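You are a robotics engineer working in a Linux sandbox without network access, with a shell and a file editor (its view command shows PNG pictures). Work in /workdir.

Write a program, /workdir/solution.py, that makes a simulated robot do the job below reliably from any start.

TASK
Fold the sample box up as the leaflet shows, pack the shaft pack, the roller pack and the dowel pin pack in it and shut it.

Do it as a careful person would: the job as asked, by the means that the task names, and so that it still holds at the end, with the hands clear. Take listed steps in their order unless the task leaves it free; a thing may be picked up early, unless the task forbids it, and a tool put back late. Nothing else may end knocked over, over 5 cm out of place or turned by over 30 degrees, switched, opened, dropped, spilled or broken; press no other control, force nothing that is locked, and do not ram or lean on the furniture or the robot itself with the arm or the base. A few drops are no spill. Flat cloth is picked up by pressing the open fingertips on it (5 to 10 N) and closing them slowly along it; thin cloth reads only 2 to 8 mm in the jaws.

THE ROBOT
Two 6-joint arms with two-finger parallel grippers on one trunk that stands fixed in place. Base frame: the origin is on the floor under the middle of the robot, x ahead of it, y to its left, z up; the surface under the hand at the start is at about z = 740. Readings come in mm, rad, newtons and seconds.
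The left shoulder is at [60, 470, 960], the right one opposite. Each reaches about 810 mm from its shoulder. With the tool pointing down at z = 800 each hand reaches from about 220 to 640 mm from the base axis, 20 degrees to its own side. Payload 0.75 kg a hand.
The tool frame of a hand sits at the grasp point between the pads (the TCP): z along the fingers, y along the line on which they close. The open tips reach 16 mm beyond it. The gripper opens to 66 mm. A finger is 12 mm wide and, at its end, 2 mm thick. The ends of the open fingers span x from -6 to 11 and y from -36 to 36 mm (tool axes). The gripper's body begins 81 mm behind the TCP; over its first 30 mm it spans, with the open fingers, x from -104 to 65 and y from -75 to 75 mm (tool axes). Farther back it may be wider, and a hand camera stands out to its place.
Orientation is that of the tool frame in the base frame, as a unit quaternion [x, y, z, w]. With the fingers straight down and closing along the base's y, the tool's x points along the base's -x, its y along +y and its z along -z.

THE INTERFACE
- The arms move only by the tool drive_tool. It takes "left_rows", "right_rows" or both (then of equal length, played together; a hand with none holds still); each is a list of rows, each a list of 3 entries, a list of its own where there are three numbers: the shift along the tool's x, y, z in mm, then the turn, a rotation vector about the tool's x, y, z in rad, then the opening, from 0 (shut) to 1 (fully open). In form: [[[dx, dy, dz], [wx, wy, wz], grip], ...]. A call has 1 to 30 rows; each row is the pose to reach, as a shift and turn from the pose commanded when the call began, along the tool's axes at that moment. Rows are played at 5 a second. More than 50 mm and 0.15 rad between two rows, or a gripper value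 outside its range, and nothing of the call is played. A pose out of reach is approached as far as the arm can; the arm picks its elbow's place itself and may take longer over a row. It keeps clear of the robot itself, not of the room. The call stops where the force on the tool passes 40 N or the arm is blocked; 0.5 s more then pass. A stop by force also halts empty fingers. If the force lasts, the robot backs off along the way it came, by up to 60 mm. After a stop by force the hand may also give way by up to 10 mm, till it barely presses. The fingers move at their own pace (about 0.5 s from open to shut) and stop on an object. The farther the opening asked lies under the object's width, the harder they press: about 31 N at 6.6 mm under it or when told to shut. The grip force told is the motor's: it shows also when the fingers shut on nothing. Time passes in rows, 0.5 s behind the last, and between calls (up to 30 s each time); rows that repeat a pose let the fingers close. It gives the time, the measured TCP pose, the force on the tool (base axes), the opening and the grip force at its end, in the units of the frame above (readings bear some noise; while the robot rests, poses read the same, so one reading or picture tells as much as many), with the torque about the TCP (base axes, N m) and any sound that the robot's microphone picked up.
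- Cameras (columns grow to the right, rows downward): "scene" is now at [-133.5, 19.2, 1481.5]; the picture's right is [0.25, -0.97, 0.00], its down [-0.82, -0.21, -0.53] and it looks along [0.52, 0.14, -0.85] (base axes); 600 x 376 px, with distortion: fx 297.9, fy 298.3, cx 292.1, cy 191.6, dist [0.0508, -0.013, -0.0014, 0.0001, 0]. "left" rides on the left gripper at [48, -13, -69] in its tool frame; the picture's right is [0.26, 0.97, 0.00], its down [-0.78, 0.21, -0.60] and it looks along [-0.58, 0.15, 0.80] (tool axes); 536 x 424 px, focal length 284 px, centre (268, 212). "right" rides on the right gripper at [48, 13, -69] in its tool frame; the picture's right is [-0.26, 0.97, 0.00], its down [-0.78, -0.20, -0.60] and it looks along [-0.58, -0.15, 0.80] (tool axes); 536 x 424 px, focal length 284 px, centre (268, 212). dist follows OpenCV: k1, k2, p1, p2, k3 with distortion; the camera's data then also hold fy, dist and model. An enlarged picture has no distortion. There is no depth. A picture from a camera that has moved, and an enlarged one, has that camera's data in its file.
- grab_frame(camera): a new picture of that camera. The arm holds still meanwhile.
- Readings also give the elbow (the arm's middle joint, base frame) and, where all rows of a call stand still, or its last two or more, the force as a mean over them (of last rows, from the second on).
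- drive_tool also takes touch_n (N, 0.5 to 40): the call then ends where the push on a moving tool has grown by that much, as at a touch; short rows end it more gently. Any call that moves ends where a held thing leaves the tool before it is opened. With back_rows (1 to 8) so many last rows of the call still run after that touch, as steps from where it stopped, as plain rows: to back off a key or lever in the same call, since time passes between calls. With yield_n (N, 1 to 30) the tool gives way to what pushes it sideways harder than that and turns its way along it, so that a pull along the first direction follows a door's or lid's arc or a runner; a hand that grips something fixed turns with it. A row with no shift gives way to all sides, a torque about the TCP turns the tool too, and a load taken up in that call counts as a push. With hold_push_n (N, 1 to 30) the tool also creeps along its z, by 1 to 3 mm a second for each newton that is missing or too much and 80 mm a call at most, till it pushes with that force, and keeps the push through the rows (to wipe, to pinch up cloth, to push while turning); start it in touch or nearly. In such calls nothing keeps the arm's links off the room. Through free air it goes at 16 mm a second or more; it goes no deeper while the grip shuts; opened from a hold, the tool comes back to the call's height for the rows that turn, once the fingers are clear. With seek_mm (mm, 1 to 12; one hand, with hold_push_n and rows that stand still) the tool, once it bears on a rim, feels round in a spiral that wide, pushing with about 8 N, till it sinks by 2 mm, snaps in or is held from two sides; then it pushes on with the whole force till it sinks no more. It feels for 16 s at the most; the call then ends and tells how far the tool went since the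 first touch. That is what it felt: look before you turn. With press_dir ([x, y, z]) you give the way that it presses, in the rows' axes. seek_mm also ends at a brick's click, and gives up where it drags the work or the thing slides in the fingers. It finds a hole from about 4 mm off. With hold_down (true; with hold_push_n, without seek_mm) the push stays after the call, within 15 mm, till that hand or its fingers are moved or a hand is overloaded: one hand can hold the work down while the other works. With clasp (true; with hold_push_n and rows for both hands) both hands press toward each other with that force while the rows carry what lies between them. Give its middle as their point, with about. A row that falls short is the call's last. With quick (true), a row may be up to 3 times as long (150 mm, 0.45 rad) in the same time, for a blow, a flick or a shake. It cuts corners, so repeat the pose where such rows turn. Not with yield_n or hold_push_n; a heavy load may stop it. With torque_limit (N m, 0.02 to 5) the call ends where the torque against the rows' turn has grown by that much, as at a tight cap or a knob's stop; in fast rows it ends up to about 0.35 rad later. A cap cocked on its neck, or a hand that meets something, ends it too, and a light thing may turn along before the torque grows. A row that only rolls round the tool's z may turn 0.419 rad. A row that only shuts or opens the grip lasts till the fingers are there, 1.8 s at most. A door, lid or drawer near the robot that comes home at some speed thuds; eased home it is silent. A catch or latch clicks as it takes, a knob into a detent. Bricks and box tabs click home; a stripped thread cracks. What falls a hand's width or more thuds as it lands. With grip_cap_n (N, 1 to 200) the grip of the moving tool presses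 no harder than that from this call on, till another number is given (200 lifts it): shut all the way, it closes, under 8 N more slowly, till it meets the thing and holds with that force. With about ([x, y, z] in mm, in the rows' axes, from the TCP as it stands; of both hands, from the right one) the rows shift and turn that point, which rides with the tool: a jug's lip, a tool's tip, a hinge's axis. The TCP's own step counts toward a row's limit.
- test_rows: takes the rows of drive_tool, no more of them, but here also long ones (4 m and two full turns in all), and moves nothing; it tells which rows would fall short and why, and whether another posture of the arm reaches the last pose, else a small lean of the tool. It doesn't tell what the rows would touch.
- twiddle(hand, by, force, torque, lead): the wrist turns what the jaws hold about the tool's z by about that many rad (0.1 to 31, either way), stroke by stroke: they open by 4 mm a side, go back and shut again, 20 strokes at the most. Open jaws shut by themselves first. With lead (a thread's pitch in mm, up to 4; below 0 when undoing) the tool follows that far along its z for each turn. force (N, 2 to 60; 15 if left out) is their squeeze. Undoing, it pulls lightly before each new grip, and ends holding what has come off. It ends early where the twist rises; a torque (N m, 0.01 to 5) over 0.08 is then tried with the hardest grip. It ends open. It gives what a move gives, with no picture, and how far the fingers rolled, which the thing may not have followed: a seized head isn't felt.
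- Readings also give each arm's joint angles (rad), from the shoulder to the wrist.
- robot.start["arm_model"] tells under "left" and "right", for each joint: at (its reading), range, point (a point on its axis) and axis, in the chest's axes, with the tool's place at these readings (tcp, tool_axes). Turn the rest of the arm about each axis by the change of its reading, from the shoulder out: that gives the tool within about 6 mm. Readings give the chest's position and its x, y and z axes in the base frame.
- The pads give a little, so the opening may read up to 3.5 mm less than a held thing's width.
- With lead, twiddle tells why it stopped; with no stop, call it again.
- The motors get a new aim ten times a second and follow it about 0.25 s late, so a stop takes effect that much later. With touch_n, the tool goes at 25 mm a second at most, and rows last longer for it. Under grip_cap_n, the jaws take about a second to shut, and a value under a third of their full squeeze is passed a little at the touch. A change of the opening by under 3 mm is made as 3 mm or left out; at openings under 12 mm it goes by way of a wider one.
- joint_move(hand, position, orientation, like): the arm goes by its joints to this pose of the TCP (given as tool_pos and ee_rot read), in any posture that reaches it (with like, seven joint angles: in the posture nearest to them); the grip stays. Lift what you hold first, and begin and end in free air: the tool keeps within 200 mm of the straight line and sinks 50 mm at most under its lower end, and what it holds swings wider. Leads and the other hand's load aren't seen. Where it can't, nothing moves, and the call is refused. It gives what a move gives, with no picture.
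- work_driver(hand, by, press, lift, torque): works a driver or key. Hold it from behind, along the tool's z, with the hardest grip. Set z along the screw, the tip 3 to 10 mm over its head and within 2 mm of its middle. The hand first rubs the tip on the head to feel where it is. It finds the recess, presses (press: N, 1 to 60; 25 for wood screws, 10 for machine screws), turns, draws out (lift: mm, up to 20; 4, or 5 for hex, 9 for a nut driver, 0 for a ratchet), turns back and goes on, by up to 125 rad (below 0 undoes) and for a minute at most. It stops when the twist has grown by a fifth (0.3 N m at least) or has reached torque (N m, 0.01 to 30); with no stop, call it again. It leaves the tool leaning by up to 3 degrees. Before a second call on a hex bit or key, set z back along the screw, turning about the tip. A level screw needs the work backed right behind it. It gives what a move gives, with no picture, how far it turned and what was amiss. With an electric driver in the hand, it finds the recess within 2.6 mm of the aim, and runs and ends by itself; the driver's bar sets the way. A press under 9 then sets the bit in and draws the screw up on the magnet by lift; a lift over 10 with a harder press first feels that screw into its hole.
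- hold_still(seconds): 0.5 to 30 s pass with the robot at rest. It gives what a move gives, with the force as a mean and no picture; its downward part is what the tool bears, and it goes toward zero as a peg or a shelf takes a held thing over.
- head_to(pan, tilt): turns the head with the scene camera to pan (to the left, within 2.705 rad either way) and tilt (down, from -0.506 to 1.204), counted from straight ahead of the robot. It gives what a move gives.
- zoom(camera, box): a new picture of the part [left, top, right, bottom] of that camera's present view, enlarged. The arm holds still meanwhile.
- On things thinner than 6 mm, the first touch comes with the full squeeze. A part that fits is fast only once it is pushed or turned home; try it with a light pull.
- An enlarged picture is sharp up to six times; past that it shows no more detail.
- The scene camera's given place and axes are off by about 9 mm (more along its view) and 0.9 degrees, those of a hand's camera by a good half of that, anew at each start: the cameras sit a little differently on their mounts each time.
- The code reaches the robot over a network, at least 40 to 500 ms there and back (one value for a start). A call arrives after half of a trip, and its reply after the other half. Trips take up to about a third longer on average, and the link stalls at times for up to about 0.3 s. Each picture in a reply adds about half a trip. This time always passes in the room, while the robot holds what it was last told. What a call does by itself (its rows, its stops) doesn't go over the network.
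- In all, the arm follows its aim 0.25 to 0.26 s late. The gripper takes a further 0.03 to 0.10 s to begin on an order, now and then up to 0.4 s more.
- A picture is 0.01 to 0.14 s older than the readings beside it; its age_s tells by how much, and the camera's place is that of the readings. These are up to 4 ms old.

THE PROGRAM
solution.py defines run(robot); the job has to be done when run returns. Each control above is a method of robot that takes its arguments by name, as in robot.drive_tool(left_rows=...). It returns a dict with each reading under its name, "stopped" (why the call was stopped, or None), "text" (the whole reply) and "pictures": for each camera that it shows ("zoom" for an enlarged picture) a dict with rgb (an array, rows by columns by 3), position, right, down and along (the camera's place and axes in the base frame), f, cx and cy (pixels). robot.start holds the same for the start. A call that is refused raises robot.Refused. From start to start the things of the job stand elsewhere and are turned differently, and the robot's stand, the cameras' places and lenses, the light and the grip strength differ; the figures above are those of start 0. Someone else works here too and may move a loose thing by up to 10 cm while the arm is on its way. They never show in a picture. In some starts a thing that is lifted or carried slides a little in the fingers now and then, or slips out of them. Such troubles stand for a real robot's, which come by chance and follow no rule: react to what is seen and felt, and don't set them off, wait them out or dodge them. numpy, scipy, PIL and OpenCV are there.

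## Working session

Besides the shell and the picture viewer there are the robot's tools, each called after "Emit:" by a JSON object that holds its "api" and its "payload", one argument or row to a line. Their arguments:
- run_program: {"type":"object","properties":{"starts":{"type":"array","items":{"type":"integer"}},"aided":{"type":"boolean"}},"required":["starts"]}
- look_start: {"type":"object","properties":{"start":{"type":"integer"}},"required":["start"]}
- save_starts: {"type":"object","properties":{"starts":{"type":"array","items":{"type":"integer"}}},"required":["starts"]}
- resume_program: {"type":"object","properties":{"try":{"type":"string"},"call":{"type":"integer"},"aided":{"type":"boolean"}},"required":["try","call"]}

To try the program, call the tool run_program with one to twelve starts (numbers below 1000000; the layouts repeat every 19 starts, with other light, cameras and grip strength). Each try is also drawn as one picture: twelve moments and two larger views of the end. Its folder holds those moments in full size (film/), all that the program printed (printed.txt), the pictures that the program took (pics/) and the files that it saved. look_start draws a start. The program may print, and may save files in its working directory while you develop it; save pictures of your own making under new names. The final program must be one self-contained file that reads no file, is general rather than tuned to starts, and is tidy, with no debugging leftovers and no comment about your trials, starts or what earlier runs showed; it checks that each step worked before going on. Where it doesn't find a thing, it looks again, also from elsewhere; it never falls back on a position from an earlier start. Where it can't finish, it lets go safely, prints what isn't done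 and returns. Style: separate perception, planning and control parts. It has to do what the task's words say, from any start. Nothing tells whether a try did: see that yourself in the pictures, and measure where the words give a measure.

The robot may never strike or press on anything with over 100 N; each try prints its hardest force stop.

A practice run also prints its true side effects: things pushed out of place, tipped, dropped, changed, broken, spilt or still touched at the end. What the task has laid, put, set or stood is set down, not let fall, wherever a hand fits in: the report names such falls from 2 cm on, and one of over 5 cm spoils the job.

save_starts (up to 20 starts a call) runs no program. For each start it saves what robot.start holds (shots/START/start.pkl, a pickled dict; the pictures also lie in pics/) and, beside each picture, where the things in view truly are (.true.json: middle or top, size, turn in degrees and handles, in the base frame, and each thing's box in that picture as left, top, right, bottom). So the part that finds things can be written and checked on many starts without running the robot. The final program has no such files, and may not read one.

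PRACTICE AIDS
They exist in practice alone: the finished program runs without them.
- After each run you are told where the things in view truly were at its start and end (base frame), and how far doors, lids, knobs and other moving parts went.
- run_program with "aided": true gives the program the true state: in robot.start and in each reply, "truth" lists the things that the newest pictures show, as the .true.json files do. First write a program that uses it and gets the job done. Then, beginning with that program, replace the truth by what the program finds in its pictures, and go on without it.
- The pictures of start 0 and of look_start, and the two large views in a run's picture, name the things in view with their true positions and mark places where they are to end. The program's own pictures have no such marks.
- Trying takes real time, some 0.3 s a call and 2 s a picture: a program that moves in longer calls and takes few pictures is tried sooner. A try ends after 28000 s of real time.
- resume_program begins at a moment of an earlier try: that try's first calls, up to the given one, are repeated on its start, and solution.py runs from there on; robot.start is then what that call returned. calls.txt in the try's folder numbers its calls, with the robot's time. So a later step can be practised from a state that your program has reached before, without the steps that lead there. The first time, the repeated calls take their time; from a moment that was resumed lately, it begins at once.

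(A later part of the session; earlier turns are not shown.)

```bash
cd /workdir && cat src/job.py
```

```text
class Job:
    """The steps of the leaflet, each checked in a picture and repeated where it didn't work."""

    # Camera poses that show the arms' errors: turn from the arm's own direction, tilt, roll and stretch.
    SURVEY = ((0, 0, 0, 520), (-35, 15, 0, 400), (0, 25, -40, 500), (20, -15, -70, 440), (40, 20, 0, 380), (0, 10, 40, 520), (-8, 22, 85, 420))
    # Where the working hand looks to see a panel: u, v and tilt.
    VIEWS = {"sideR": (90, 20, 10), "sideL": (-90, 20, 10), "earBR": (60, 40, 10), "earBL": (-60, 40, 10), "earFR": (60, -90, 10),
             "earFL": (-60, -90, 10), "inner": (0, -120, 10), "front": (0, -100, 10), "flap": (0, 230, 0), "wingR": (70, 150, 0), "wingL": (-70, 150, 0)}
    FLAT, TRAY = ["sideR", "sideL", "back ears", "front ears", "front"], ["back", "wingR", "wingL", "flap", "packs", "lid"]
    TRIES = 5

    def __init__(self, robot):
        self.robot, self.world = robot, World()
        self.control, self.room = Control(robot, self.world), Room(self.world)
        self.eyes, self.hands = Eyes(robot, self.world, self.control), Hands(self.world, self.control, self.room)
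        self.unsurveyed = {hand: list(self.SURVEY) for hand in HANDS}
        self.shapes = []

    def steps(self):
        return {"find the things": self.look_round, "put the packs aside": self.park_packs, "raise the sides": self.raise_sides,
                "fold the ears in": self.fold_ears, "lock the front wall": self.fold_front, "raise the back wall": self.raise_back,
                "fold the wings and the flap": self.fold_lid, "pack the box": self.pack, "shut the lid": self.shut}

    def look(self, name, **doubts):
        """Fits the box in a picture; where it isn't as expected, finds it with the scene camera first."""
        if not self.eyes.see_box(name, **doubts):
            if not self.eyes.find_box(self.shapes):
                raise Stopped("the box isn't in sight")
            self.eyes.see_box(name, **doubts)

    def inspect(self, panel, **doubts):
        self.hands.stand_back(worker(panel), *self.VIEWS[panel])
        self.look(worker(panel), **doubts)

    def seek_box(self, anywhere):
        """Looks for the box with the head straight ahead, then turned to either side."""
        for pan in (0.0, 0.35, -0.35):
            self.control.call(self.robot.head_to, pan=pan, tilt=1.0)
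            if self.eyes.find_box(self.shapes, anywhere or pan != 0):
                return
        raise Stopped("the box isn't in sight")

    def seek_packs(self, names):
        """Looks for packs all over the table: with the scene camera, then with each hand's."""
        missing = self.eyes.see_packs(names)
        for hand in HANDS[::-1]:
            if missing:
                for T in self.room.lookouts(hand):
                    if missing:
                        self.hands.travel(hand, T)
                        cam = self.eyes.picture(hand)
                        missing = [name for name in missing if not self.eyes.note_pack(cam, name)]
                self.hands.rest(hand)
        if missing:
            raise Stopped(f"the {missing[0]} isn't in sight")

    def look_round(self):
        for hand in HANDS:
            self.hands.rest(hand)
        self.seek_box(anywhere=True)
        self.eyes.see_room()
        for hand in HANDS:
            self.survey(hand)
        self.eyes.see_room()
        self.seek_packs(list(PACKS))

    def survey(self, hand):
        """Looks at the blank from all the postures that can be had, to learn where the hand truly is."""
        for view in list(self.unsurveyed[hand]):
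            T = self.room.survey_view(hand, *view)
            if self.room.slack(hand, T) >= 0:
                self.hands.travel(hand, T)
                self.look(hand)
                self.unsurveyed[hand].remove(view)
        self.hands.rest(hand)

    def look_at_pack(self, name):
        """Looks at a pack from close by, till it is well in view; where it isn't there, all over the table."""
        for lengthwise in (1, 1, 0, 0, 1):
            aimed = self.world.packs[name]
            self.hands.travel("right", self.room.pack_view(aimed, lengthwise))
            pack = self.eyes.note_pack(self.eyes.picture("right"), name)
            if pack and pack.seen > 0.5 and gap(pack.pose, aimed.pose)[0] < 30:
                return
            if not pack:
                self.hands.rest("right")
                self.seek_packs([name])
        raise Stopped(f"the {name} isn't in sight")

    def move_pack(self, name, goal, height):
        """Takes a pack from where it was seen last to the goal, or shoves it to where it can be taken, and looks where it has got to."""
        hands, pack, way = self.hands, self.world.packs[name], self.room.transfer(name, goal, height > 10)
        if way is None:
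            if self.room_round(name) > -20:
                raise Stopped(f"the {name} lies badly in the box")
            hand, start, end = self.room.shove(name)
            hands.shove(hand, start, end)
            pack.pose = shift(0.7 * (end - start)[:3, 3]) @ pack.pose
        else:
            take, drawn_in, put, opening = way
            hands.approach("right", take, opening, 1.5, hover=38)
            if self.eyes.still_there(name) and hands.take_pack(take, drawn_in, pack.size[1], height):
                hands.carry_pack(put, height)
                if (height < WALL or self.eyes.see_box("scene")) and hands.lower_pack(put, height):
                    pack.pose = goal
                else:
                    hands.carry_pack(drawn_in, height)
                    hands.lower_pack(drawn_in, height)
                hands.release_pack(pack.size[1] + 8)
        self.look_at_pack(name)

    def park_packs(self):
        seen = None
        for _ in range(16):
            move = self.room.next_to_park()
            if move is None:
                return
            if move[0] == seen:
                self.move_pack(*move, 48)
            else:
                seen = move[0]
                self.look_at_pack(seen)
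        raise Stopped("the packs are still in the way")

    def bring(self, stage):
        """Moves the box, if need be, to where the hands can do this stage."""
        W, flat = self.world, stage in self.FLAT
        if self.room.ease(W.box(), [stage]) >= -2:
            return
        stages = self.FLAT if flat else self.TRAY
        goal, stages = self.room.stand(stages[stages.index(stage):])
        for _ in range(7):
            if self.room.ease(W.box(), stages) >= min(0, self.room.ease(goal, stages) - 6):
                return
            self.hands.let_go()
            if flat:
                self.hands.drag(goal)
            else:
                self.hands.carry(goal)
            self.hands.stand_back("right", 0, -120)
            self.look("scene")
            self.look("right")
        if self.room.ease(W.box(), [stage]) < -12:
            raise Stopped("the box can't be brought within reach")

    def hold(self, name, panel):
        """Has the other hand hold the blank down for work on this panel."""
        if self.hands.held != name:
            self.hands.let_go()
            self.hands.hold(name)
            self.inspect(panel)

    def lift(self, panel, enough=11):
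        for squeeze in (14, 15, 13, 16, 14, 12, None):
            if self.world.angle(panel) - self.world.sigma(panel) >= enough:
                return
            if squeeze:
                if self.hands.held == "base front":
                    self.hands.let_go()
                self.hands.lift_edge(panel, squeeze)
                self.inspect(panel)
        raise Stopped("an edge doesn't come off the table")

    def bend(self, panel, hold, rest, least):
        """Bends a panel up till it stays at the rest angle, or at the least one."""
        W, peak, self.shapes = self.world, peak_for(rest), [{panel: angle} for angle in range(0, 121, 15)]
        for _ in range(4):
            if W.angle(panel) >= least:
                return
            self.bring(panel)
            if hold == "back wall":
                self.hold(hold, panel)
            self.lift(panel)
            self.hold(hold, panel)
            self.hands.push_over(panel, peak)
            self.inspect(panel)
            if W.angle(panel) > 0.6 * rest:
                peak = min(peak + peak_for(rest) - peak_for(W.angle(panel)), 174)
        if W.angle(panel) < least - 4:
            raise Stopped("a panel doesn't stay folded")

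    def raise_sides(self):
        self.bring("sideR")
        for hand, other in (HANDS, HANDS[::-1]):
            if len(self.unsurveyed[hand]) > 1:
                self.hands.rest(other)
                self.survey(hand)
        for side in ("sideR", "sideL"):
            self.bend(side, "base front", 94, 82)

    def fold_ears(self):
        for ear in ("earBL", "earBR", "earFL", "earFR"):
            self.shapes = [{ear: angle} for angle in range(-40, 101, 20)]
            for _ in range(3):
                if self.world.angle(ear) < 60:
                    self.bring("back ears" if "B" in ear else "front ears")
                    self.hold("base front" if "B" in ear else "base back", ear)
                    self.hands.fold_ear(ear)
                    self.inspect(ear, ear=ear)
            if self.world.angle(ear) < 60:
                raise Stopped("an ear doesn't stay folded")

    def fold_front(self):
        W, hands, self.shapes = self.world, self.hands, FRONTS
        for _ in range(9):
            if W.angle("front") > 82 and W.angle("top") + W.angle("inner") > 150:
                return W.expect(**{crease: (angle, 0.05) for crease, angle in LOCKED.items()})
            self.bring("front")
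            self.hold("base back", "front")
            if W.angle("top") + W.angle("inner") > 45:
                hands.roll_front()
            elif W.angle("front") > 14:
                hands.fold_knee()
            else:
                W.expect(top=(0, 0.05))
                self.lift("inner", 4)
                hands.curl_front()
            hands.stand_back("right", *self.VIEWS["front"])
            self.look("scene", shapes=FRONTS)
            self.look("right")
        raise Stopped("the tabs don't click into their slots")

    def raise_back(self):
        self.shapes = LIDS
        for _ in range(3):
            self.bring("back")
            self.hold("tray", "flap")
            self.lift("flap")
            self.hands.raise_back()
            self.hands.stand_back("left", 0, 200, 10, 260)
            self.look("left")
            self.look("scene")
            if self.world.angle("back") > 9:
                return
        raise Stopped("the back wall doesn't come up")

    def fold_lid(self):
        for panel, rest, least in (("wingR", 96, 87), ("wingL", 96, 87), ("flap", 65, 55)):
            self.bend(panel, "back wall", rest, least)
        self.hands.let_go()
        self.hands.rest("left")

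    def room_round(self, name):
        """How far a pack lies from the nearest wall of the tray; negative where it isn't inside."""
        u, v, _ = apply(inv(self.world.box()), self.world.packs[name].corners()).T
        return min(93.5 - np.abs(u).max(), v.min() + 70, 76 - v.max())

    def pack(self):
        self.shapes = LIDS
        for name in PACKS:
            for _ in range(4):
                if self.room_round(name) < 8:
                    self.hands.stand_back("right", 0, -20)
                    self.look("right")
                    self.bring("packs")
                    self.bring("lid")
                    self.look_at_pack(name)
                    self.move_pack(name, berth(self.world.box(), name), 5 if self.room_round(name) > -4 else 76)
        self.hands.press_down(TOP_PRESS, hover=10, force=28)
        for name in PACKS:
            self.look_at_pack(name)
            if self.room_round(name) < 4:
                raise Stopped(f"the {name} isn't in the box")

    def shut(self):
        W, hands = self.world, self.hands
        for _ in range(4):
            if W.angle("back") + W.angle("lid") > 175:
                return
            self.bring("lid")
            hands.stand_back("right", 0, -60)
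            self.look("right")
            if W.angle("back") + W.angle("lid") > 163:
                hands.press_down(LID_PRESS, hover=48, force=6)
            else:
                hands.swing_lid()
                self.look("scene")
                hands.tuck_flap()
                hands.leave_lid()
            for hand in HANDS:
                hands.rest(hand)
            self.look("scene", shapes=LIDS)
        raise Stopped("the lid doesn't stay shut")

    def attempt(self, step):
        """Does a step. After a mishap the hands get clear, look at everything again and take the step up from there."""
        for count in range(self.TRIES):
            try:
                if count:
                    self.start_over()
                return step()
            except Stopped as trouble:
                if count == self.TRIES - 1:
                    raise
                print(f"Trying again, since {trouble}.")

    def start_over(self):
        self.hands.withdraw()
        if self.world.packs:
            self.seek_box(anywhere=False)
            self.eyes.see_packs(list(PACKS))
```

```bash
cd /workdir && cat src/eyes.py && ./lg 60 35 'checkpoint fold_lid' 90 | cut -c1-190
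```

```text
class Eyes:
    """Takes pictures and brings the world up to date with them."""

    PACK_AREAS = (cuboid(200, 640, -400, 130, TABLE, TABLE), cuboid(200, 700, -600, -130, TABLE, TABLE), cuboid(200, 700, -150, 350, TABLE, TABLE))

    def __init__(self, robot, world, control):
        self.robot, self.world, self.control, self.scene = robot, world, control, None

    def picture(self, name, box=None):
        """A new picture, with the parts that the robot itself hides marked."""
        reply = self.robot.zoom(camera=name, box=box) if box else self.robot.grab_frame(camera=name)
        cam = Camera(reply["pictures"]["zoom" if box else name])
        if name in HANDS:
            cam.hand, cam.q = name, self.control.arms[name].q.copy()
        to_camera = inv(self.world.camera(cam))
        for hand, arm in self.control.arms.items():
            tool = to_camera @ self.control.tool(hand)
            grow = cam.f[0] * (0.035 if hand == name else 0.012)
            for side in (1, -1):
                cam.block(apply(tool, finger_corners(side, arm.width)), grow)
            if hand != name:
                for body in HAND_BODY:
                    cam.block(apply(tool, body), grow)
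                elbow, wrist = forward(hand, arm.q)[1][2:4]
                for link in ((SHOULDER[hand], elbow), (elbow, wrist)):
                    cam.block(apply(to_camera, np.vstack([end + cuboid(-32, 32, -32, 32, -32, 32) for end in link])), grow)
        if name == "scene":
            cam.block(apply(to_camera, TRUNK_PLATE), 3)
        return cam

    def overview(self):
        self.scene = self.picture("scene")
        return TopView(self.scene, self.world.camera(self.scene))

    def close_up(self, points):
        """An enlarged scene picture that takes in these points."""
        px, size = self.scene.project(points, self.world.camera(self.scene)), self.scene.size
        half = size / 2 * np.clip(((px.max(0) - px.min(0) + 16) / size).max(), 0.2, 1.0)
        middle = np.clip((px.max(0) + px.min(0)) / 2, half, size - half)
        return self.picture("scene", [int(c) for c in (*(middle - half), *(middle + half))])

    def box_picture(self, name):
        if name in HANDS:
            return self.picture(name)
        frames = fold(self.world.angles())
        return self.close_up(np.vstack([apply(self.world.box() @ frames[n], p.corners) for n, p in PANELS.items()]))

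    def see_box(self, name, shapes=(), ear=None):
        """Fits the box in a new picture. It may have one of the shapes instead of the expected one, and the ear may stand anywhere."""
        W, cam = self.world, self.box_picture(name)
        before = W.x.copy(), W.P.copy()
        if shapes:
            W.guess_shape(cam, shapes)
        if ear:
            W.guess_ear(cam, ear)
        if W.see_box(cam):
            return True
        W.x, W.P = before
        return False

    def find_box(self, shapes, anywhere=False):
        """Looks for the box with the scene camera, round its last place or all over the table."""
        W, known, view = self.world, self.world.box(), self.overview()
        radius, spread = (1000, 180) if anywhere else (200, 40)
        yaws = yaw_of(known) + np.arange(-spread, spread, 2.5)
        finds = [view.find_box({**W.angles(), **shape}, known[:2, 3], radius, yaws) for shape in ({}, *shapes)]
        for T in (max(finds, key=lambda find: find[1])[0], known):
            W.place(T, 14, 3)
            if self.see_box("scene", shapes):
                return True
        return False

    def see_room(self):
        view = self.overview()
        self.world.leaflet, self.world.table_end = view.find_leaflet(), view.find_table_end()

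    def note_pack(self, cam, name):
        """Looks for a pack in a picture. Walls of the box that stand before its last known place may hide part of it."""
        W, blocked = self.world, cam.blocked.copy()
        T, known = W.camera(cam), W.packs.get(name)
        for panel, frame in fold(W.angles()).items():
            frame = W.box() @ frame
            if known and abs(frame[2, 2]) < 0.7 and apply(inv(frame), [T[:3, 3], known.pose[:3, 3]])[:, 2].prod() < 0:
                cam.block(apply(inv(T) @ frame, PANELS[panel].corners), 2)
        pack = find_pack(cam, T, name, W.floor)
        cam.blocked = blocked
        if pack and pack.seen > 0.25:
            W.packs[name] = pack
            return pack
        return None

    def still_there(self, name):
        """Whether the right hand, just over a pack, sees it where it was."""
        known = self.world.packs[name]
        pack = self.note_pack(self.picture("right"), name)
        if pack and gap(pack.pose, known.pose)[0] < 9 and abs(pack.pose[:3, 0] @ known.pose[:3, 1]) < 0.17:
            self.world.packs[name] = known
            return True
        return False

    def see_packs(self, names):
        """Looks for packs with the scene camera; gives those that it didn't find."""
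        for area in self.PACK_AREAS:
            if names:
                cam = self.close_up(area)
                names = [name for name in names if not self.note_pack(cam, name)]
        return names
== checkpoint fold_lid call 427 t=652.5
 #429 t=654 pack right s=0.90 n=124 z=8 [432.5 -27.2 6.9] err=[-2.5 2.8 -0.1] F/75 back=26 lid=-2~2 flap=65~5 wingR=95 wingL=91
 stand [403.1 -74.1 6.9] ['packs', 'lid'] 16
> carry [ 403.1 -74.1 740. -173.1 0. ] #429 t=654
 #439 t=668 bring scene s=0.90 n=235 z=5 [406.8 -73. 6.3] err=[-1.2 3. 0.3] F/73 back=25 flap=59/62 wingR=95 wingL=91
 #440 t=668 bring right s=0.92 n=110 z=4 [406.8 -73.4 6.3] err=[-1.2 2.6 0.3] F/73 back=25 flap=59/62 wingR=95 wingL=90
 #442 shaft pack right [ 541.1 -275.7 740. 0.3] m=0.98 seen=1.00 h=24.0 err=[2.1 4.3 0.3] z=752.0
 #447 shaft pack right [ 540.8 -275.7 740. 0.5] m=0.99 seen=0.60 h=24.0 err=[1.8 4.3 0.5] z=752.0
> take_pack [ 541.1 -275.7 765.1 0.3 0. ] [ 541.1 -275.7 765.1 0.3 0. ] 24.0 76 #447 t=674
 -> True
 #454 t=688 move_pack scene s=0.89 n=199 z=1 [406.8 -73.3 6.3] err=[-1.2 2.7 0.3] F/73 back=24 flap=59 wingR=95 wingL=90
> lower_pack [401.7 -27.7 768.1 6.3 0. ] 76 #454 t=688
 -> True
 #463 shaft pack right [404.9 -28.2 743. 6.4] m=0.93 seen=0.92 h=24.0 err=[1.9 2.8 0.4] z=755.0
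 #466 t=703 pack right s=0.90 n=126 z=6 [406.6 -73.4 6.3] err=[-1.4 2.6 0.3] F/73 back=24 flap=59 wingR=95 wingL=90/93
 #468 roller pack right [ 307.7 -276.7 740. 179.9] m=0.97 seen=1.00 h=28.0 err=[ 0.7 1.3 -0.1] z=754.0
 #473 roller pack right [ 308.3 -276.7 740. -179.9] m=0.97 seen=1.00 h=28.0 err=[1.3 1.3 0.1] z=754.0
> take_pack [ 307.7 -276.7 766.6 -0.1 0. ] [ 307.7 -276.7 766.6 -0.1 0. ] 30.0 76 #473 t=709
 -> True
 #479 t=723 move_pack scene s=0.92 n=178 z=1 [406.6 -73.4 6.2] err=[-1.4 2.6 0.2] F/73 back=24 flap=59 wingR=95 wingL=90/93
> lower_pack [373.3 -91.1 769.6 96.3 0. ] 76 #479 t=723
 -> True
 #487 roller pack right [371.7 -89.6 743. 95.5] m=0.93 seen=0.98 h=28.0 err=[-2.3 4.4 -0.5] z=757.0
 #490 t=734 pack right s=0.91 n=121 z=5 [406.5 -73.4 6.2] err=[-1.5 2.6 0.2] F/73 back=24 flap=59 wingR=95 wingL=90/93
 #492 dowel pin pack right [ 403. -283. 740. 179.8] m=0.97 seen=1.00 h=20.0 err=[ 2. 3. -0.2] z=750.0
 #498 dowel pin pack right [ 402.9 -283.6 740. 179.9] m=0.97 seen=1.00 h=20.0 err=[ 1.9 2.4 -0.1] z=750.0
> take_pack [ 403. -283. 763.6 -0.2 0. ] [ 403. -283. 763.6 -0.2 0. ] 44.0 76 #498 t=742
 -> True
 #504 t=756 move_pack scene s=0.90 n=210 z=1 [406.5 -73.4 6.2] err=[-1.5 2.6 0.2] F/73 back=24 flap=59 wingR=95 wingL=90
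> lower_pack [437.8 -84.1 766.6 96.2 0. ] 76 #504 t=756
 -> True
 #513 dowel pin pack right [436.4 -80.5 743. 96.4] m=0.91 seen=1.00 h=20.0 err=[-2.6 8.5 0.4] z=753.0
> press_down [ 0. -77.5 73. 90. 0. ] #513 t=765
 #522 shaft pack right None TRUE [403.0, -31.0, 755.0]
 #524 shaft pack scene [396.1 -29.8 743. 6.1] m=0.95 seen=0.83 h=24.0 err=[-6.9 1.2 0.1] z=755.0
 #526 shaft pack right None TRUE [403.0, -31.0, 755.0]
 #528 shaft pack scene [396.4 -29.8 743. 5.8] m=0.95 seen=0.83 h=24.0 err=[-6.6 1.2 -0.2] z=755.0
 #530 shaft pack right None TRUE [403.0, -31.0, 755.0]
 #532 shaft pack scene [395.7 -29.7 743. 6.1] m=0.95 seen=0.83 h=24.0 err=[-7.3 1.3 0.1] z=755.0
 #534 shaft pack right None TRUE [403.0, -31.0, 755.0]
 #536 shaft pack scene [396.4 -29.7 743. 5.9] m=0.94 seen=0.83 h=24.0 err=[-6.6 1.3 -0.1] z=755.0
 #538 shaft pack right None TRUE [403.0, -31.0, 755.0]
 #540 shaft pack scene [396.2 -29.8 743. 6.1] m=0.95 seen=0.83 h=24.0 err=[-6.8 1.2 0.1] z=755.0
Trying again, since the shaft pack isn't in sight.
> withdraw #540 t=800
 #547 t=805 find_box scene s=0.90 n=235 z=1 [406.7 -73.2 6.3] err=[-1.3 2.8 0.3] F back=24 flap=59/62 wingR=95 wingL=90
 #548 shaft pack scene [395.9 -29.9 743. 6. ] m=0.94 seen=0.83 h=24.0 err=[-7.1 1.1 -0. ] z=755.0
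 #548 roller pack scene [372.5 -92. 743. 95.4] m=0.95 seen=1.00 h=28.0 err=[-1.5 2. -0.6] z=757.0
 #548 dowel pin pack scene [437. -86.9 743. 92.2] m=0.88 seen=1.00 h=20.0 err=[-2. 2.1 -3.8] z=753.0
 #550 t=810 pack right s=0.91 n=127 z=4 [406.3 -73.4 6.2] err=[-1.7 2.6 0.2] F back=24 flap=59 wingR=95 wingL=90/93
 #552 shaft pack right [405.9 -27.6 743. 6. ] m=0.94 seen=1.00 h=24.0 err=[ 2.9 3.4 -0. ] z=755.0
 #557 shaft pack right [401.2 -28.3 743. 5.4] m=0.93 seen=0.55 h=24.0 err=[-1.8 2.7 -0.6] z=755.0
> take_pack [403.4 -25.1 770.2 7.4 12.8] [403.4 -25.1 770.2 7.4 12.8] 24.0 5 #557 t=817
 -> True
> lower_pack [398.8 -25.1 770.2 7.6 12.8] 5 #563 t=827
 -> True
 #567 shaft pack right [401.5 -27.2 743. 6.6] m=0.94 seen=0.96 h=24.0 err=[1.5 3.8 0.6] z=755.0
> press_down [ 0. -77.5 73. 90. 0. ] #567 t=832
 #575 shaft pack right None TRUE [400.0, -31.0, 755.0]
 #577 shaft pack scene [392.9 -29.7 743. 6.1] m=0.95 seen=0.81 h=24.0 err=[-7.1 1.3 0.1] z=755.0
 #579 shaft pack right None TRUE [400.0, -31.0, 755.0]
 #581 shaft pack scene [392.7 -29.9 743. 6.2] m=0.95 seen=0.81 h=24.0 err=[-7.3 1.1 0.2] z=755.0
 #583 shaft pack right None TRUE [400.0, -31.0, 755.0]
 #585 shaft pack scene [392.7 -29.9 743. 6.1] m=0.95 seen=0.81 h=24.0 err=[-7.3 1.1 0.1] z=755.0
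 #587 shaft pack right None TRUE [400.0, -31.0, 755.0]
 #589 shaft pack scene [392.7 -29.8 743. 6.2] m=0.94 seen=0.81 h=24.0 err=[-7.3 1.2 0.2] z=755.0
 #591 shaft pack right None TRUE [400.0, -31.0, 755.0]
 #593 shaft pack scene [393.3 -29.6 743. 6.2] m=0.95 seen=0.81 h=24.0 err=[-6.7 1.4 0.2] z=755.0
Trying again, since the shaft pack isn't in sight.
> withdraw #593 t=867
 #600 t=872 find_box scene s=0.90 n=235 z=1 [406.6 -73.2 6.2] err=[-1.4 2.8 0.2] F back=24 flap=59/62 wingR=95 wingL=90
 #601 shaft pack scene [393. -29.9 743. 5.9] m=0.94 seen=0.81 h=24.0 err=[-7. 1.1 -0.1] z=755.0
 #601 roller pack scene [372.4 -91.8 743. 95.8] m=0.95 seen=1.00 h=28.0 err=[-1.6 2.2 -0.2] z=757.0
 #601 dowel pin pack scene [435.8 -86.6 743. 90. ] m=0.89 seen=1.00 h=20.0 err=[-3.2 2.4 -6. ] z=753.0
 #603 t=876 pack right s=0.91 n=125 z=4 [406.5 -73.2 6.2] err=[-1.5 2.8 0.2] F back=24 flap=59 wingR=95 wingL=90/93
 #605 shaft pack right [402.8 -27.3 743. 6.4] m=0.93 seen=1.00 h=24.0 err=[2.8 3.7 0.4] z=755.0
 #610 shaft pack right [397.5 -28. 743. 5.8] m=0.93 seen=0.55 h=24.0 err=[-2.5 3. -0.2] z=755.0
> take_pack [400.3 -24.8 770.2 7.8 12.8] [400.3 -24.8 770.2 7.8 12.8] 24.0 5 #610 t=883
 -> True
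> lower_pack [399. -25. 770.2 7.6 12.8] 5 #617 t=894
 -> True
 #623 shaft pack right [401.2 -28.8 743. 6.4] m=0.94 seen=0.92 h=24.0 err=[2.2 3.2 0.4] z=755.0
> press_down [ 0. -77.5 73. 90. 0. ] #623 t=902
 #632 shaft pack right None TRUE [399.0, -32.0, 755.0]
 #634 shaft pack scene [392.4 -30.4 743. 5.9] m=0.94 seen=0.81 h=24.0 err=[-6.6 1.6 -0.1] z=755.0
 #636 shaft pack right None TRUE [399.0, -32.0, 755.0]
 #638 shaft pack scene [392.6 -30.4 743. 5.8] m=0.95 seen=0.81 h=24.0 err=[-6.4 1.6 -0.2] z=755.0
 #640 shaft pack right None TRUE [399.0, -32.0, 755.0]
 #642 shaft pack scene [392.5 -30.5 743. 5.9] m=0.94 seen=0.81 h=24.0 err=[-6.5 1.5 -0.1] z=755.0
 #644 shaft pack right None TRUE [399.0, -32.0, 755.0]
```

```bash
cd /workdir && wc -l src/*.py && grep -n "^def \|^class \|    def " src/survey.py src/vision.py src/room.py src/hands.py src/plan.py src/control.py src/model.py| cut -c1-150
```

```text
   159 src/base.py
   211 src/control.py
   147 src/dev.py
   109 src/eyes.py
   342 src/hands.py
   303 src/job.py
   108 src/model.py
   297 src/plan.py
   240 src/room.py
   152 src/survey.py
   330 src/vision.py
  2398 total
src/survey.py:3:class TopView:
src/survey.py:8:    def __init__(self, cam, T):
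src/survey.py:19:    def shadow(self, points):
src/survey.py:23:    def find_box(self, angles, near, radius, yaws):
src/survey.py:40:    def find_leaflet(self):
src/survey.py:54:    def find_table_end(self):
src/survey.py:66:def pack_colour(name, rgb):
src/survey.py:76:class Pack:
src/survey.py:79:    def __init__(self, pose, size, match=1.0, seen=1.0):
src/survey.py:82:    def corners(self):
src/survey.py:86:    def distance(self, points):
src/survey.py:91:def pack_patches(cam, name):
src/survey.py:93:    def hull_of(mask):
src/survey.py:112:def find_pack(cam, T, name, floor):
src/survey.py:130:def fit_pack(cam, T, patch, size, start, level):
src/survey.py:136:    def lying(p):
src/survey.py:139:    def outline(p):
src/survey.py:143:    def cost(p):
src/vision.py:3:def without_cast(rgb):
src/vision.py:10:class Camera:
src/vision.py:13:    def __init__(self, picture):
src/vision.py:25:    def pixels(self, q):
src/vision.py:36:    def project(self, points, T=None):
src/vision.py:39:    def on_level(self, px, T, z):
src/vision.py:46:    def outline(self, q):
src/vision.py:55:    def block(self, q, grow):
src/vision.py:61:    def open_at(self, px):
src/vision.py:66:def sample(image, px):
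src/vision.py:71:def delta(x):
src/vision.py:75:def edge_strength(brown, px, normal, reach, width):
src/vision.py:88:def card_colour(rgb):
src/vision.py:93:def silhouette(cam, T, frames):
src/vision.py:101:def rim_contrast(cam, T, frames, panel):
src/vision.py:117:def rim_points(frames, index, flat):
src/vision.py:123:def visible_rim(cam, T, frames):
src/vision.py:145:def fit_rim(cam, state, root, scales=(5, 3, 2, 1.3, 1.0, 1.0)):
src/vision.py:182:def search_rim(J, share, offsets, strength):
src/vision.py:200:class World:
src/vision.py:207:    def __init__(self):
src/vision.py:215:    def box(self, x=None):
src/vision.py:219:    def angles(self, x=None):
src/vision.py:222:    def at(self, u, v, z=0.0):
src/vision.py:225:    def floor(self, x, y):
src/vision.py:230:    def angle(self, crease):
src/vision.py:233:    def sigma(self, crease):
src/vision.py:237:    def reset(self, k, value, spread):
src/vision.py:242:    def expect(self, **creases):
src/vision.py:247:    def place(self, T, mm, degrees):
src/vision.py:252:    def nudge(self, mm=2.0, degrees=1.0):
src/vision.py:255:    def joint_error(self, hand, q, x=None):
src/vision.py:262:    def tool(self, hand, q, read, x=None):
src/vision.py:266:    def camera(self, cam, x=None):
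src/vision.py:272:    def guess_ear(self, cam, ear):
src/vision.py:277:    def guess_shape(self, cam, shapes):
src/vision.py:282:        def cover(shape):
src/vision.py:290:    def see_box(self, cam):
src/vision.py:295:        def observed(x):
src/vision.py:299:        def state(y):
src/vision.py:316:    def touch(self, hand, q, read, y):
src/vision.py:320:        def height(x):
src/vision.py:328:    def jacobian(self, function):
src/room.py:3:def surface(corners, count):
src/room.py:11:def finger_points(opening):
src/room.py:21:def grasps(pack):
src/room.py:28:def footprint(pack, spare=0):
src/room.py:33:class Room:
src/room.py:36:    def __init__(self, world):
src/room.py:39:    def off_leaflet(self, points):
src/room.py:49:    def slack(self, hand, T, loaded=False):
src/room.py:63:    def first(self, hand, poses, enough=5.0):
src/room.py:67:    def view(self, hand, target, R, height):
src/room.py:73:    def survey_view(self, hand, swing, tilt, roll, stretch):
src/room.py:82:    def pack_view(self, pack, lengthwise):
src/room.py:88:    def lookouts(self, hand):
src/room.py:93:    def way_round(self, hand, start, end):
src/room.py:100:    def lane(self):
src/room.py:104:    def ease(self, box, stages):
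src/room.py:112:    def stand(self, stages):
src/room.py:116:            def cost(p):
src/room.py:129:    def drag_grips(self, start, goal):
src/room.py:131:        def best(hand, grips):
src/room.py:146:    def clearance(self, T, opening, name):
src/room.py:152:    def draw_in(self, name, take):
src/room.py:167:    def transfer(self, name, goal, lifted):
src/room.py:169:        def handiest(poses):
src/room.py:190:    def shove(self, name):
src/room.py:204:    def waits_well(self, pack):
src/room.py:209:    def spots(self, pack):
src/room.py:217:    def next_to_park(self):
src/room.py:226:        def arrange(lying, names):
src/hands.py:6:def slack(path):
src/hands.py:11:class Hands:
src/hands.py:14:    def __init__(self, world, control, room):
src/hands.py:17:    def rise(self, hand, height=105):
src/hands.py:24:    def travel(self, hand, T):
src/hands.py:28:    def rest(self, hand):
src/hands.py:31:    def stand_back(self, hand, u, v, tilt=10, height=180):
src/hands.py:38:    def withdraw(self):
src/hands.py:58:    def approach(self, hand, T, width, within, hover=12):
src/hands.py:64:    def press(self, force, width, **places):
src/hands.py:72:    def hold(self, name):
src/hands.py:82:    def let_go(self):
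src/hands.py:90:    def drag(self, goal):
src/hands.py:111:    def carry(self, goal):
src/hands.py:122:    def lift_edge(self, panel, squeeze):
src/hands.py:126:        def anchored():
src/hands.py:144:    def push_over(self, panel, peak):
src/hands.py:159:    def fold_ear(self, ear):
src/hands.py:177:    def wedge(self, hand, path, step):
src/hands.py:184:    def curl_front(self):
src/hands.py:192:    def fold_knee(self):
src/hands.py:202:    def roll_front(self):
src/hands.py:220:    def seat_front(self, clicks):
src/hands.py:248:    def press_down(self, place, hover, force):
src/hands.py:256:    def raise_back(self):
src/hands.py:265:    def take_pack(self, T, drawn_in, width, height):
src/hands.py:278:    def carry_pack(self, T, height):
src/hands.py:284:    def lower_pack(self, T, height):
src/hands.py:297:    def release_pack(self, opening):
src/hands.py:302:    def shove(self, hand, start, end):
src/hands.py:310:    def swing_lid(self):
src/hands.py:322:    def tuck_flap(self):
src/hands.py:338:    def leave_lid(self):
src/plan.py:3:def view_pose(hand, target, R, height):
src/plan.py:9:def pressing(point, R):
src/plan.py:14:def raised(T, mm):
src/plan.py:18:def backed(T, mm):
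src/plan.py:22:def crease_frame(panel, along):
src/plan.py:30:def reach_of(panel):
src/plan.py:35:def spoke(degrees):
src/plan.py:40:class Fork:
src/plan.py:43:    def __init__(self, box, panel, along, azimuth, tilt=0.0):
src/plan.py:48:    def finger(self, which, width=OPEN):
src/plan.py:52:    def pose(self, which, point, tilt=0.0, width=OPEN):
src/plan.py:56:    def direction(self, vector):
src/plan.py:60:def under(length, angle):
src/plan.py:71:def worker(panel):
src/plan.py:76:def lift_anchor(fork):
src/plan.py:81:def lift_step(fork, anchor, tilt, width):
src/plan.py:86:def lift_path(fork, anchor):
src/plan.py:97:def peak_for(rest):
src/plan.py:102:def rest_after(peak):
src/plan.py:106:def push_point(length, angle, depth=12.0):
src/plan.py:115:def push_over_path(fork, start, end):
src/plan.py:128:def pushing(fork, finger, stations, force):
src/plan.py:135:def ear_paths(box, ear, side_angle):
src/plan.py:140:    def round_hinge(hinge, finger, stations):
src/plan.py:149:def on_inner_wall(front, top, inner, distance):
src/plan.py:154:def curl_path(fork):
src/plan.py:160:def knee_path(fork, front):
src/plan.py:170:def roll_path(fork, front):
src/plan.py:185:def seat_pose(box, v):
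src/plan.py:190:def back_path(fork):
src/plan.py:201:class Section:
src/plan.py:204:    def __init__(self, box, end):
src/plan.py:207:    def pose(self, which, point, tilt, width):
src/plan.py:212:    def finger(self, which, width):
src/plan.py:215:    def step(self, which, point, tilt, width, force=(0, 0)):
src/plan.py:219:def on_lid(ajar, along, below):
src/plan.py:225:def swing_path(section):
src/plan.py:227:    def behind(radius, angle):
src/plan.py:235:def lean_path(section, force):
src/plan.py:243:def lid_touch(ajar):
src/plan.py:247:def tuck_path(section):
src/plan.py:267:def berth(box, name):
src/plan.py:272:def stage_poses():
src/plan.py:276:    def along(hand, path, every):
src/plan.py:279:    def lifting(panel):
src/plan.py:283:    def bending(panel, hold):
src/plan.py:286:    def ears(names, hold):
src/control.py:3:class Stopped(Exception):
src/control.py:11:class Step:
src/control.py:14:    def __init__(self, pose=None, width=None, force=None, at=None):
src/control.py:17:    def after(self, before):
src/control.py:20:    def toward(self, other, t):
src/control.py:25:def joints_near(hand, T, near):
src/control.py:34:def lag(q, way):
src/control.py:43:class Arm:
src/control.py:46:    def __init__(self, hand):
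src/control.py:51:    def take(self, reply):
src/control.py:59:class Control:
src/control.py:62:    def __init__(self, robot, world):
src/control.py:68:    def take(self, reply):
src/control.py:74:    def call(self, control, **arguments):
src/control.py:80:    def restart(self):
src/control.py:87:    def after_stop(self, moved):
src/control.py:94:    def touch(self, hand, y=0.0):
src/control.py:101:    def tool(self, hand):
src/control.py:105:    def goal(self, hand):
src/control.py:108:    def miss(self, hand):
src/control.py:112:    def readings_for(self, hand, T, near=None):
src/control.py:118:    def jump(self, hand, T):
src/control.py:133:    def go(self, hand, *path, **options):
src/control.py:136:    def settle(self, hand, within=2.0, tries=3, level=False):
src/control.py:151:    def play(self, paths, step=30.0, spin=0.11, hold=0, trimmed=False, wary=False, **options):
src/control.py:182:    def rows(self, paths, step, spin, hold, trimmed):
src/model.py:7:class Panel:
src/model.py:10:    def __init__(self, parent, crease, axis, outline, cut, mirror=(1, 1)):
src/model.py:22:def strip(u0, u1, v0, v1):
src/model.py:26:def make_panels():
src/model.py:60:def fold(angles):
src/model.py:69:def rim_samples(spacing=5.0):
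src/model.py:88:def hidden_by_card(eye, points, owners, frames):
src/model.py:101:def card_distance(points, angles):
```

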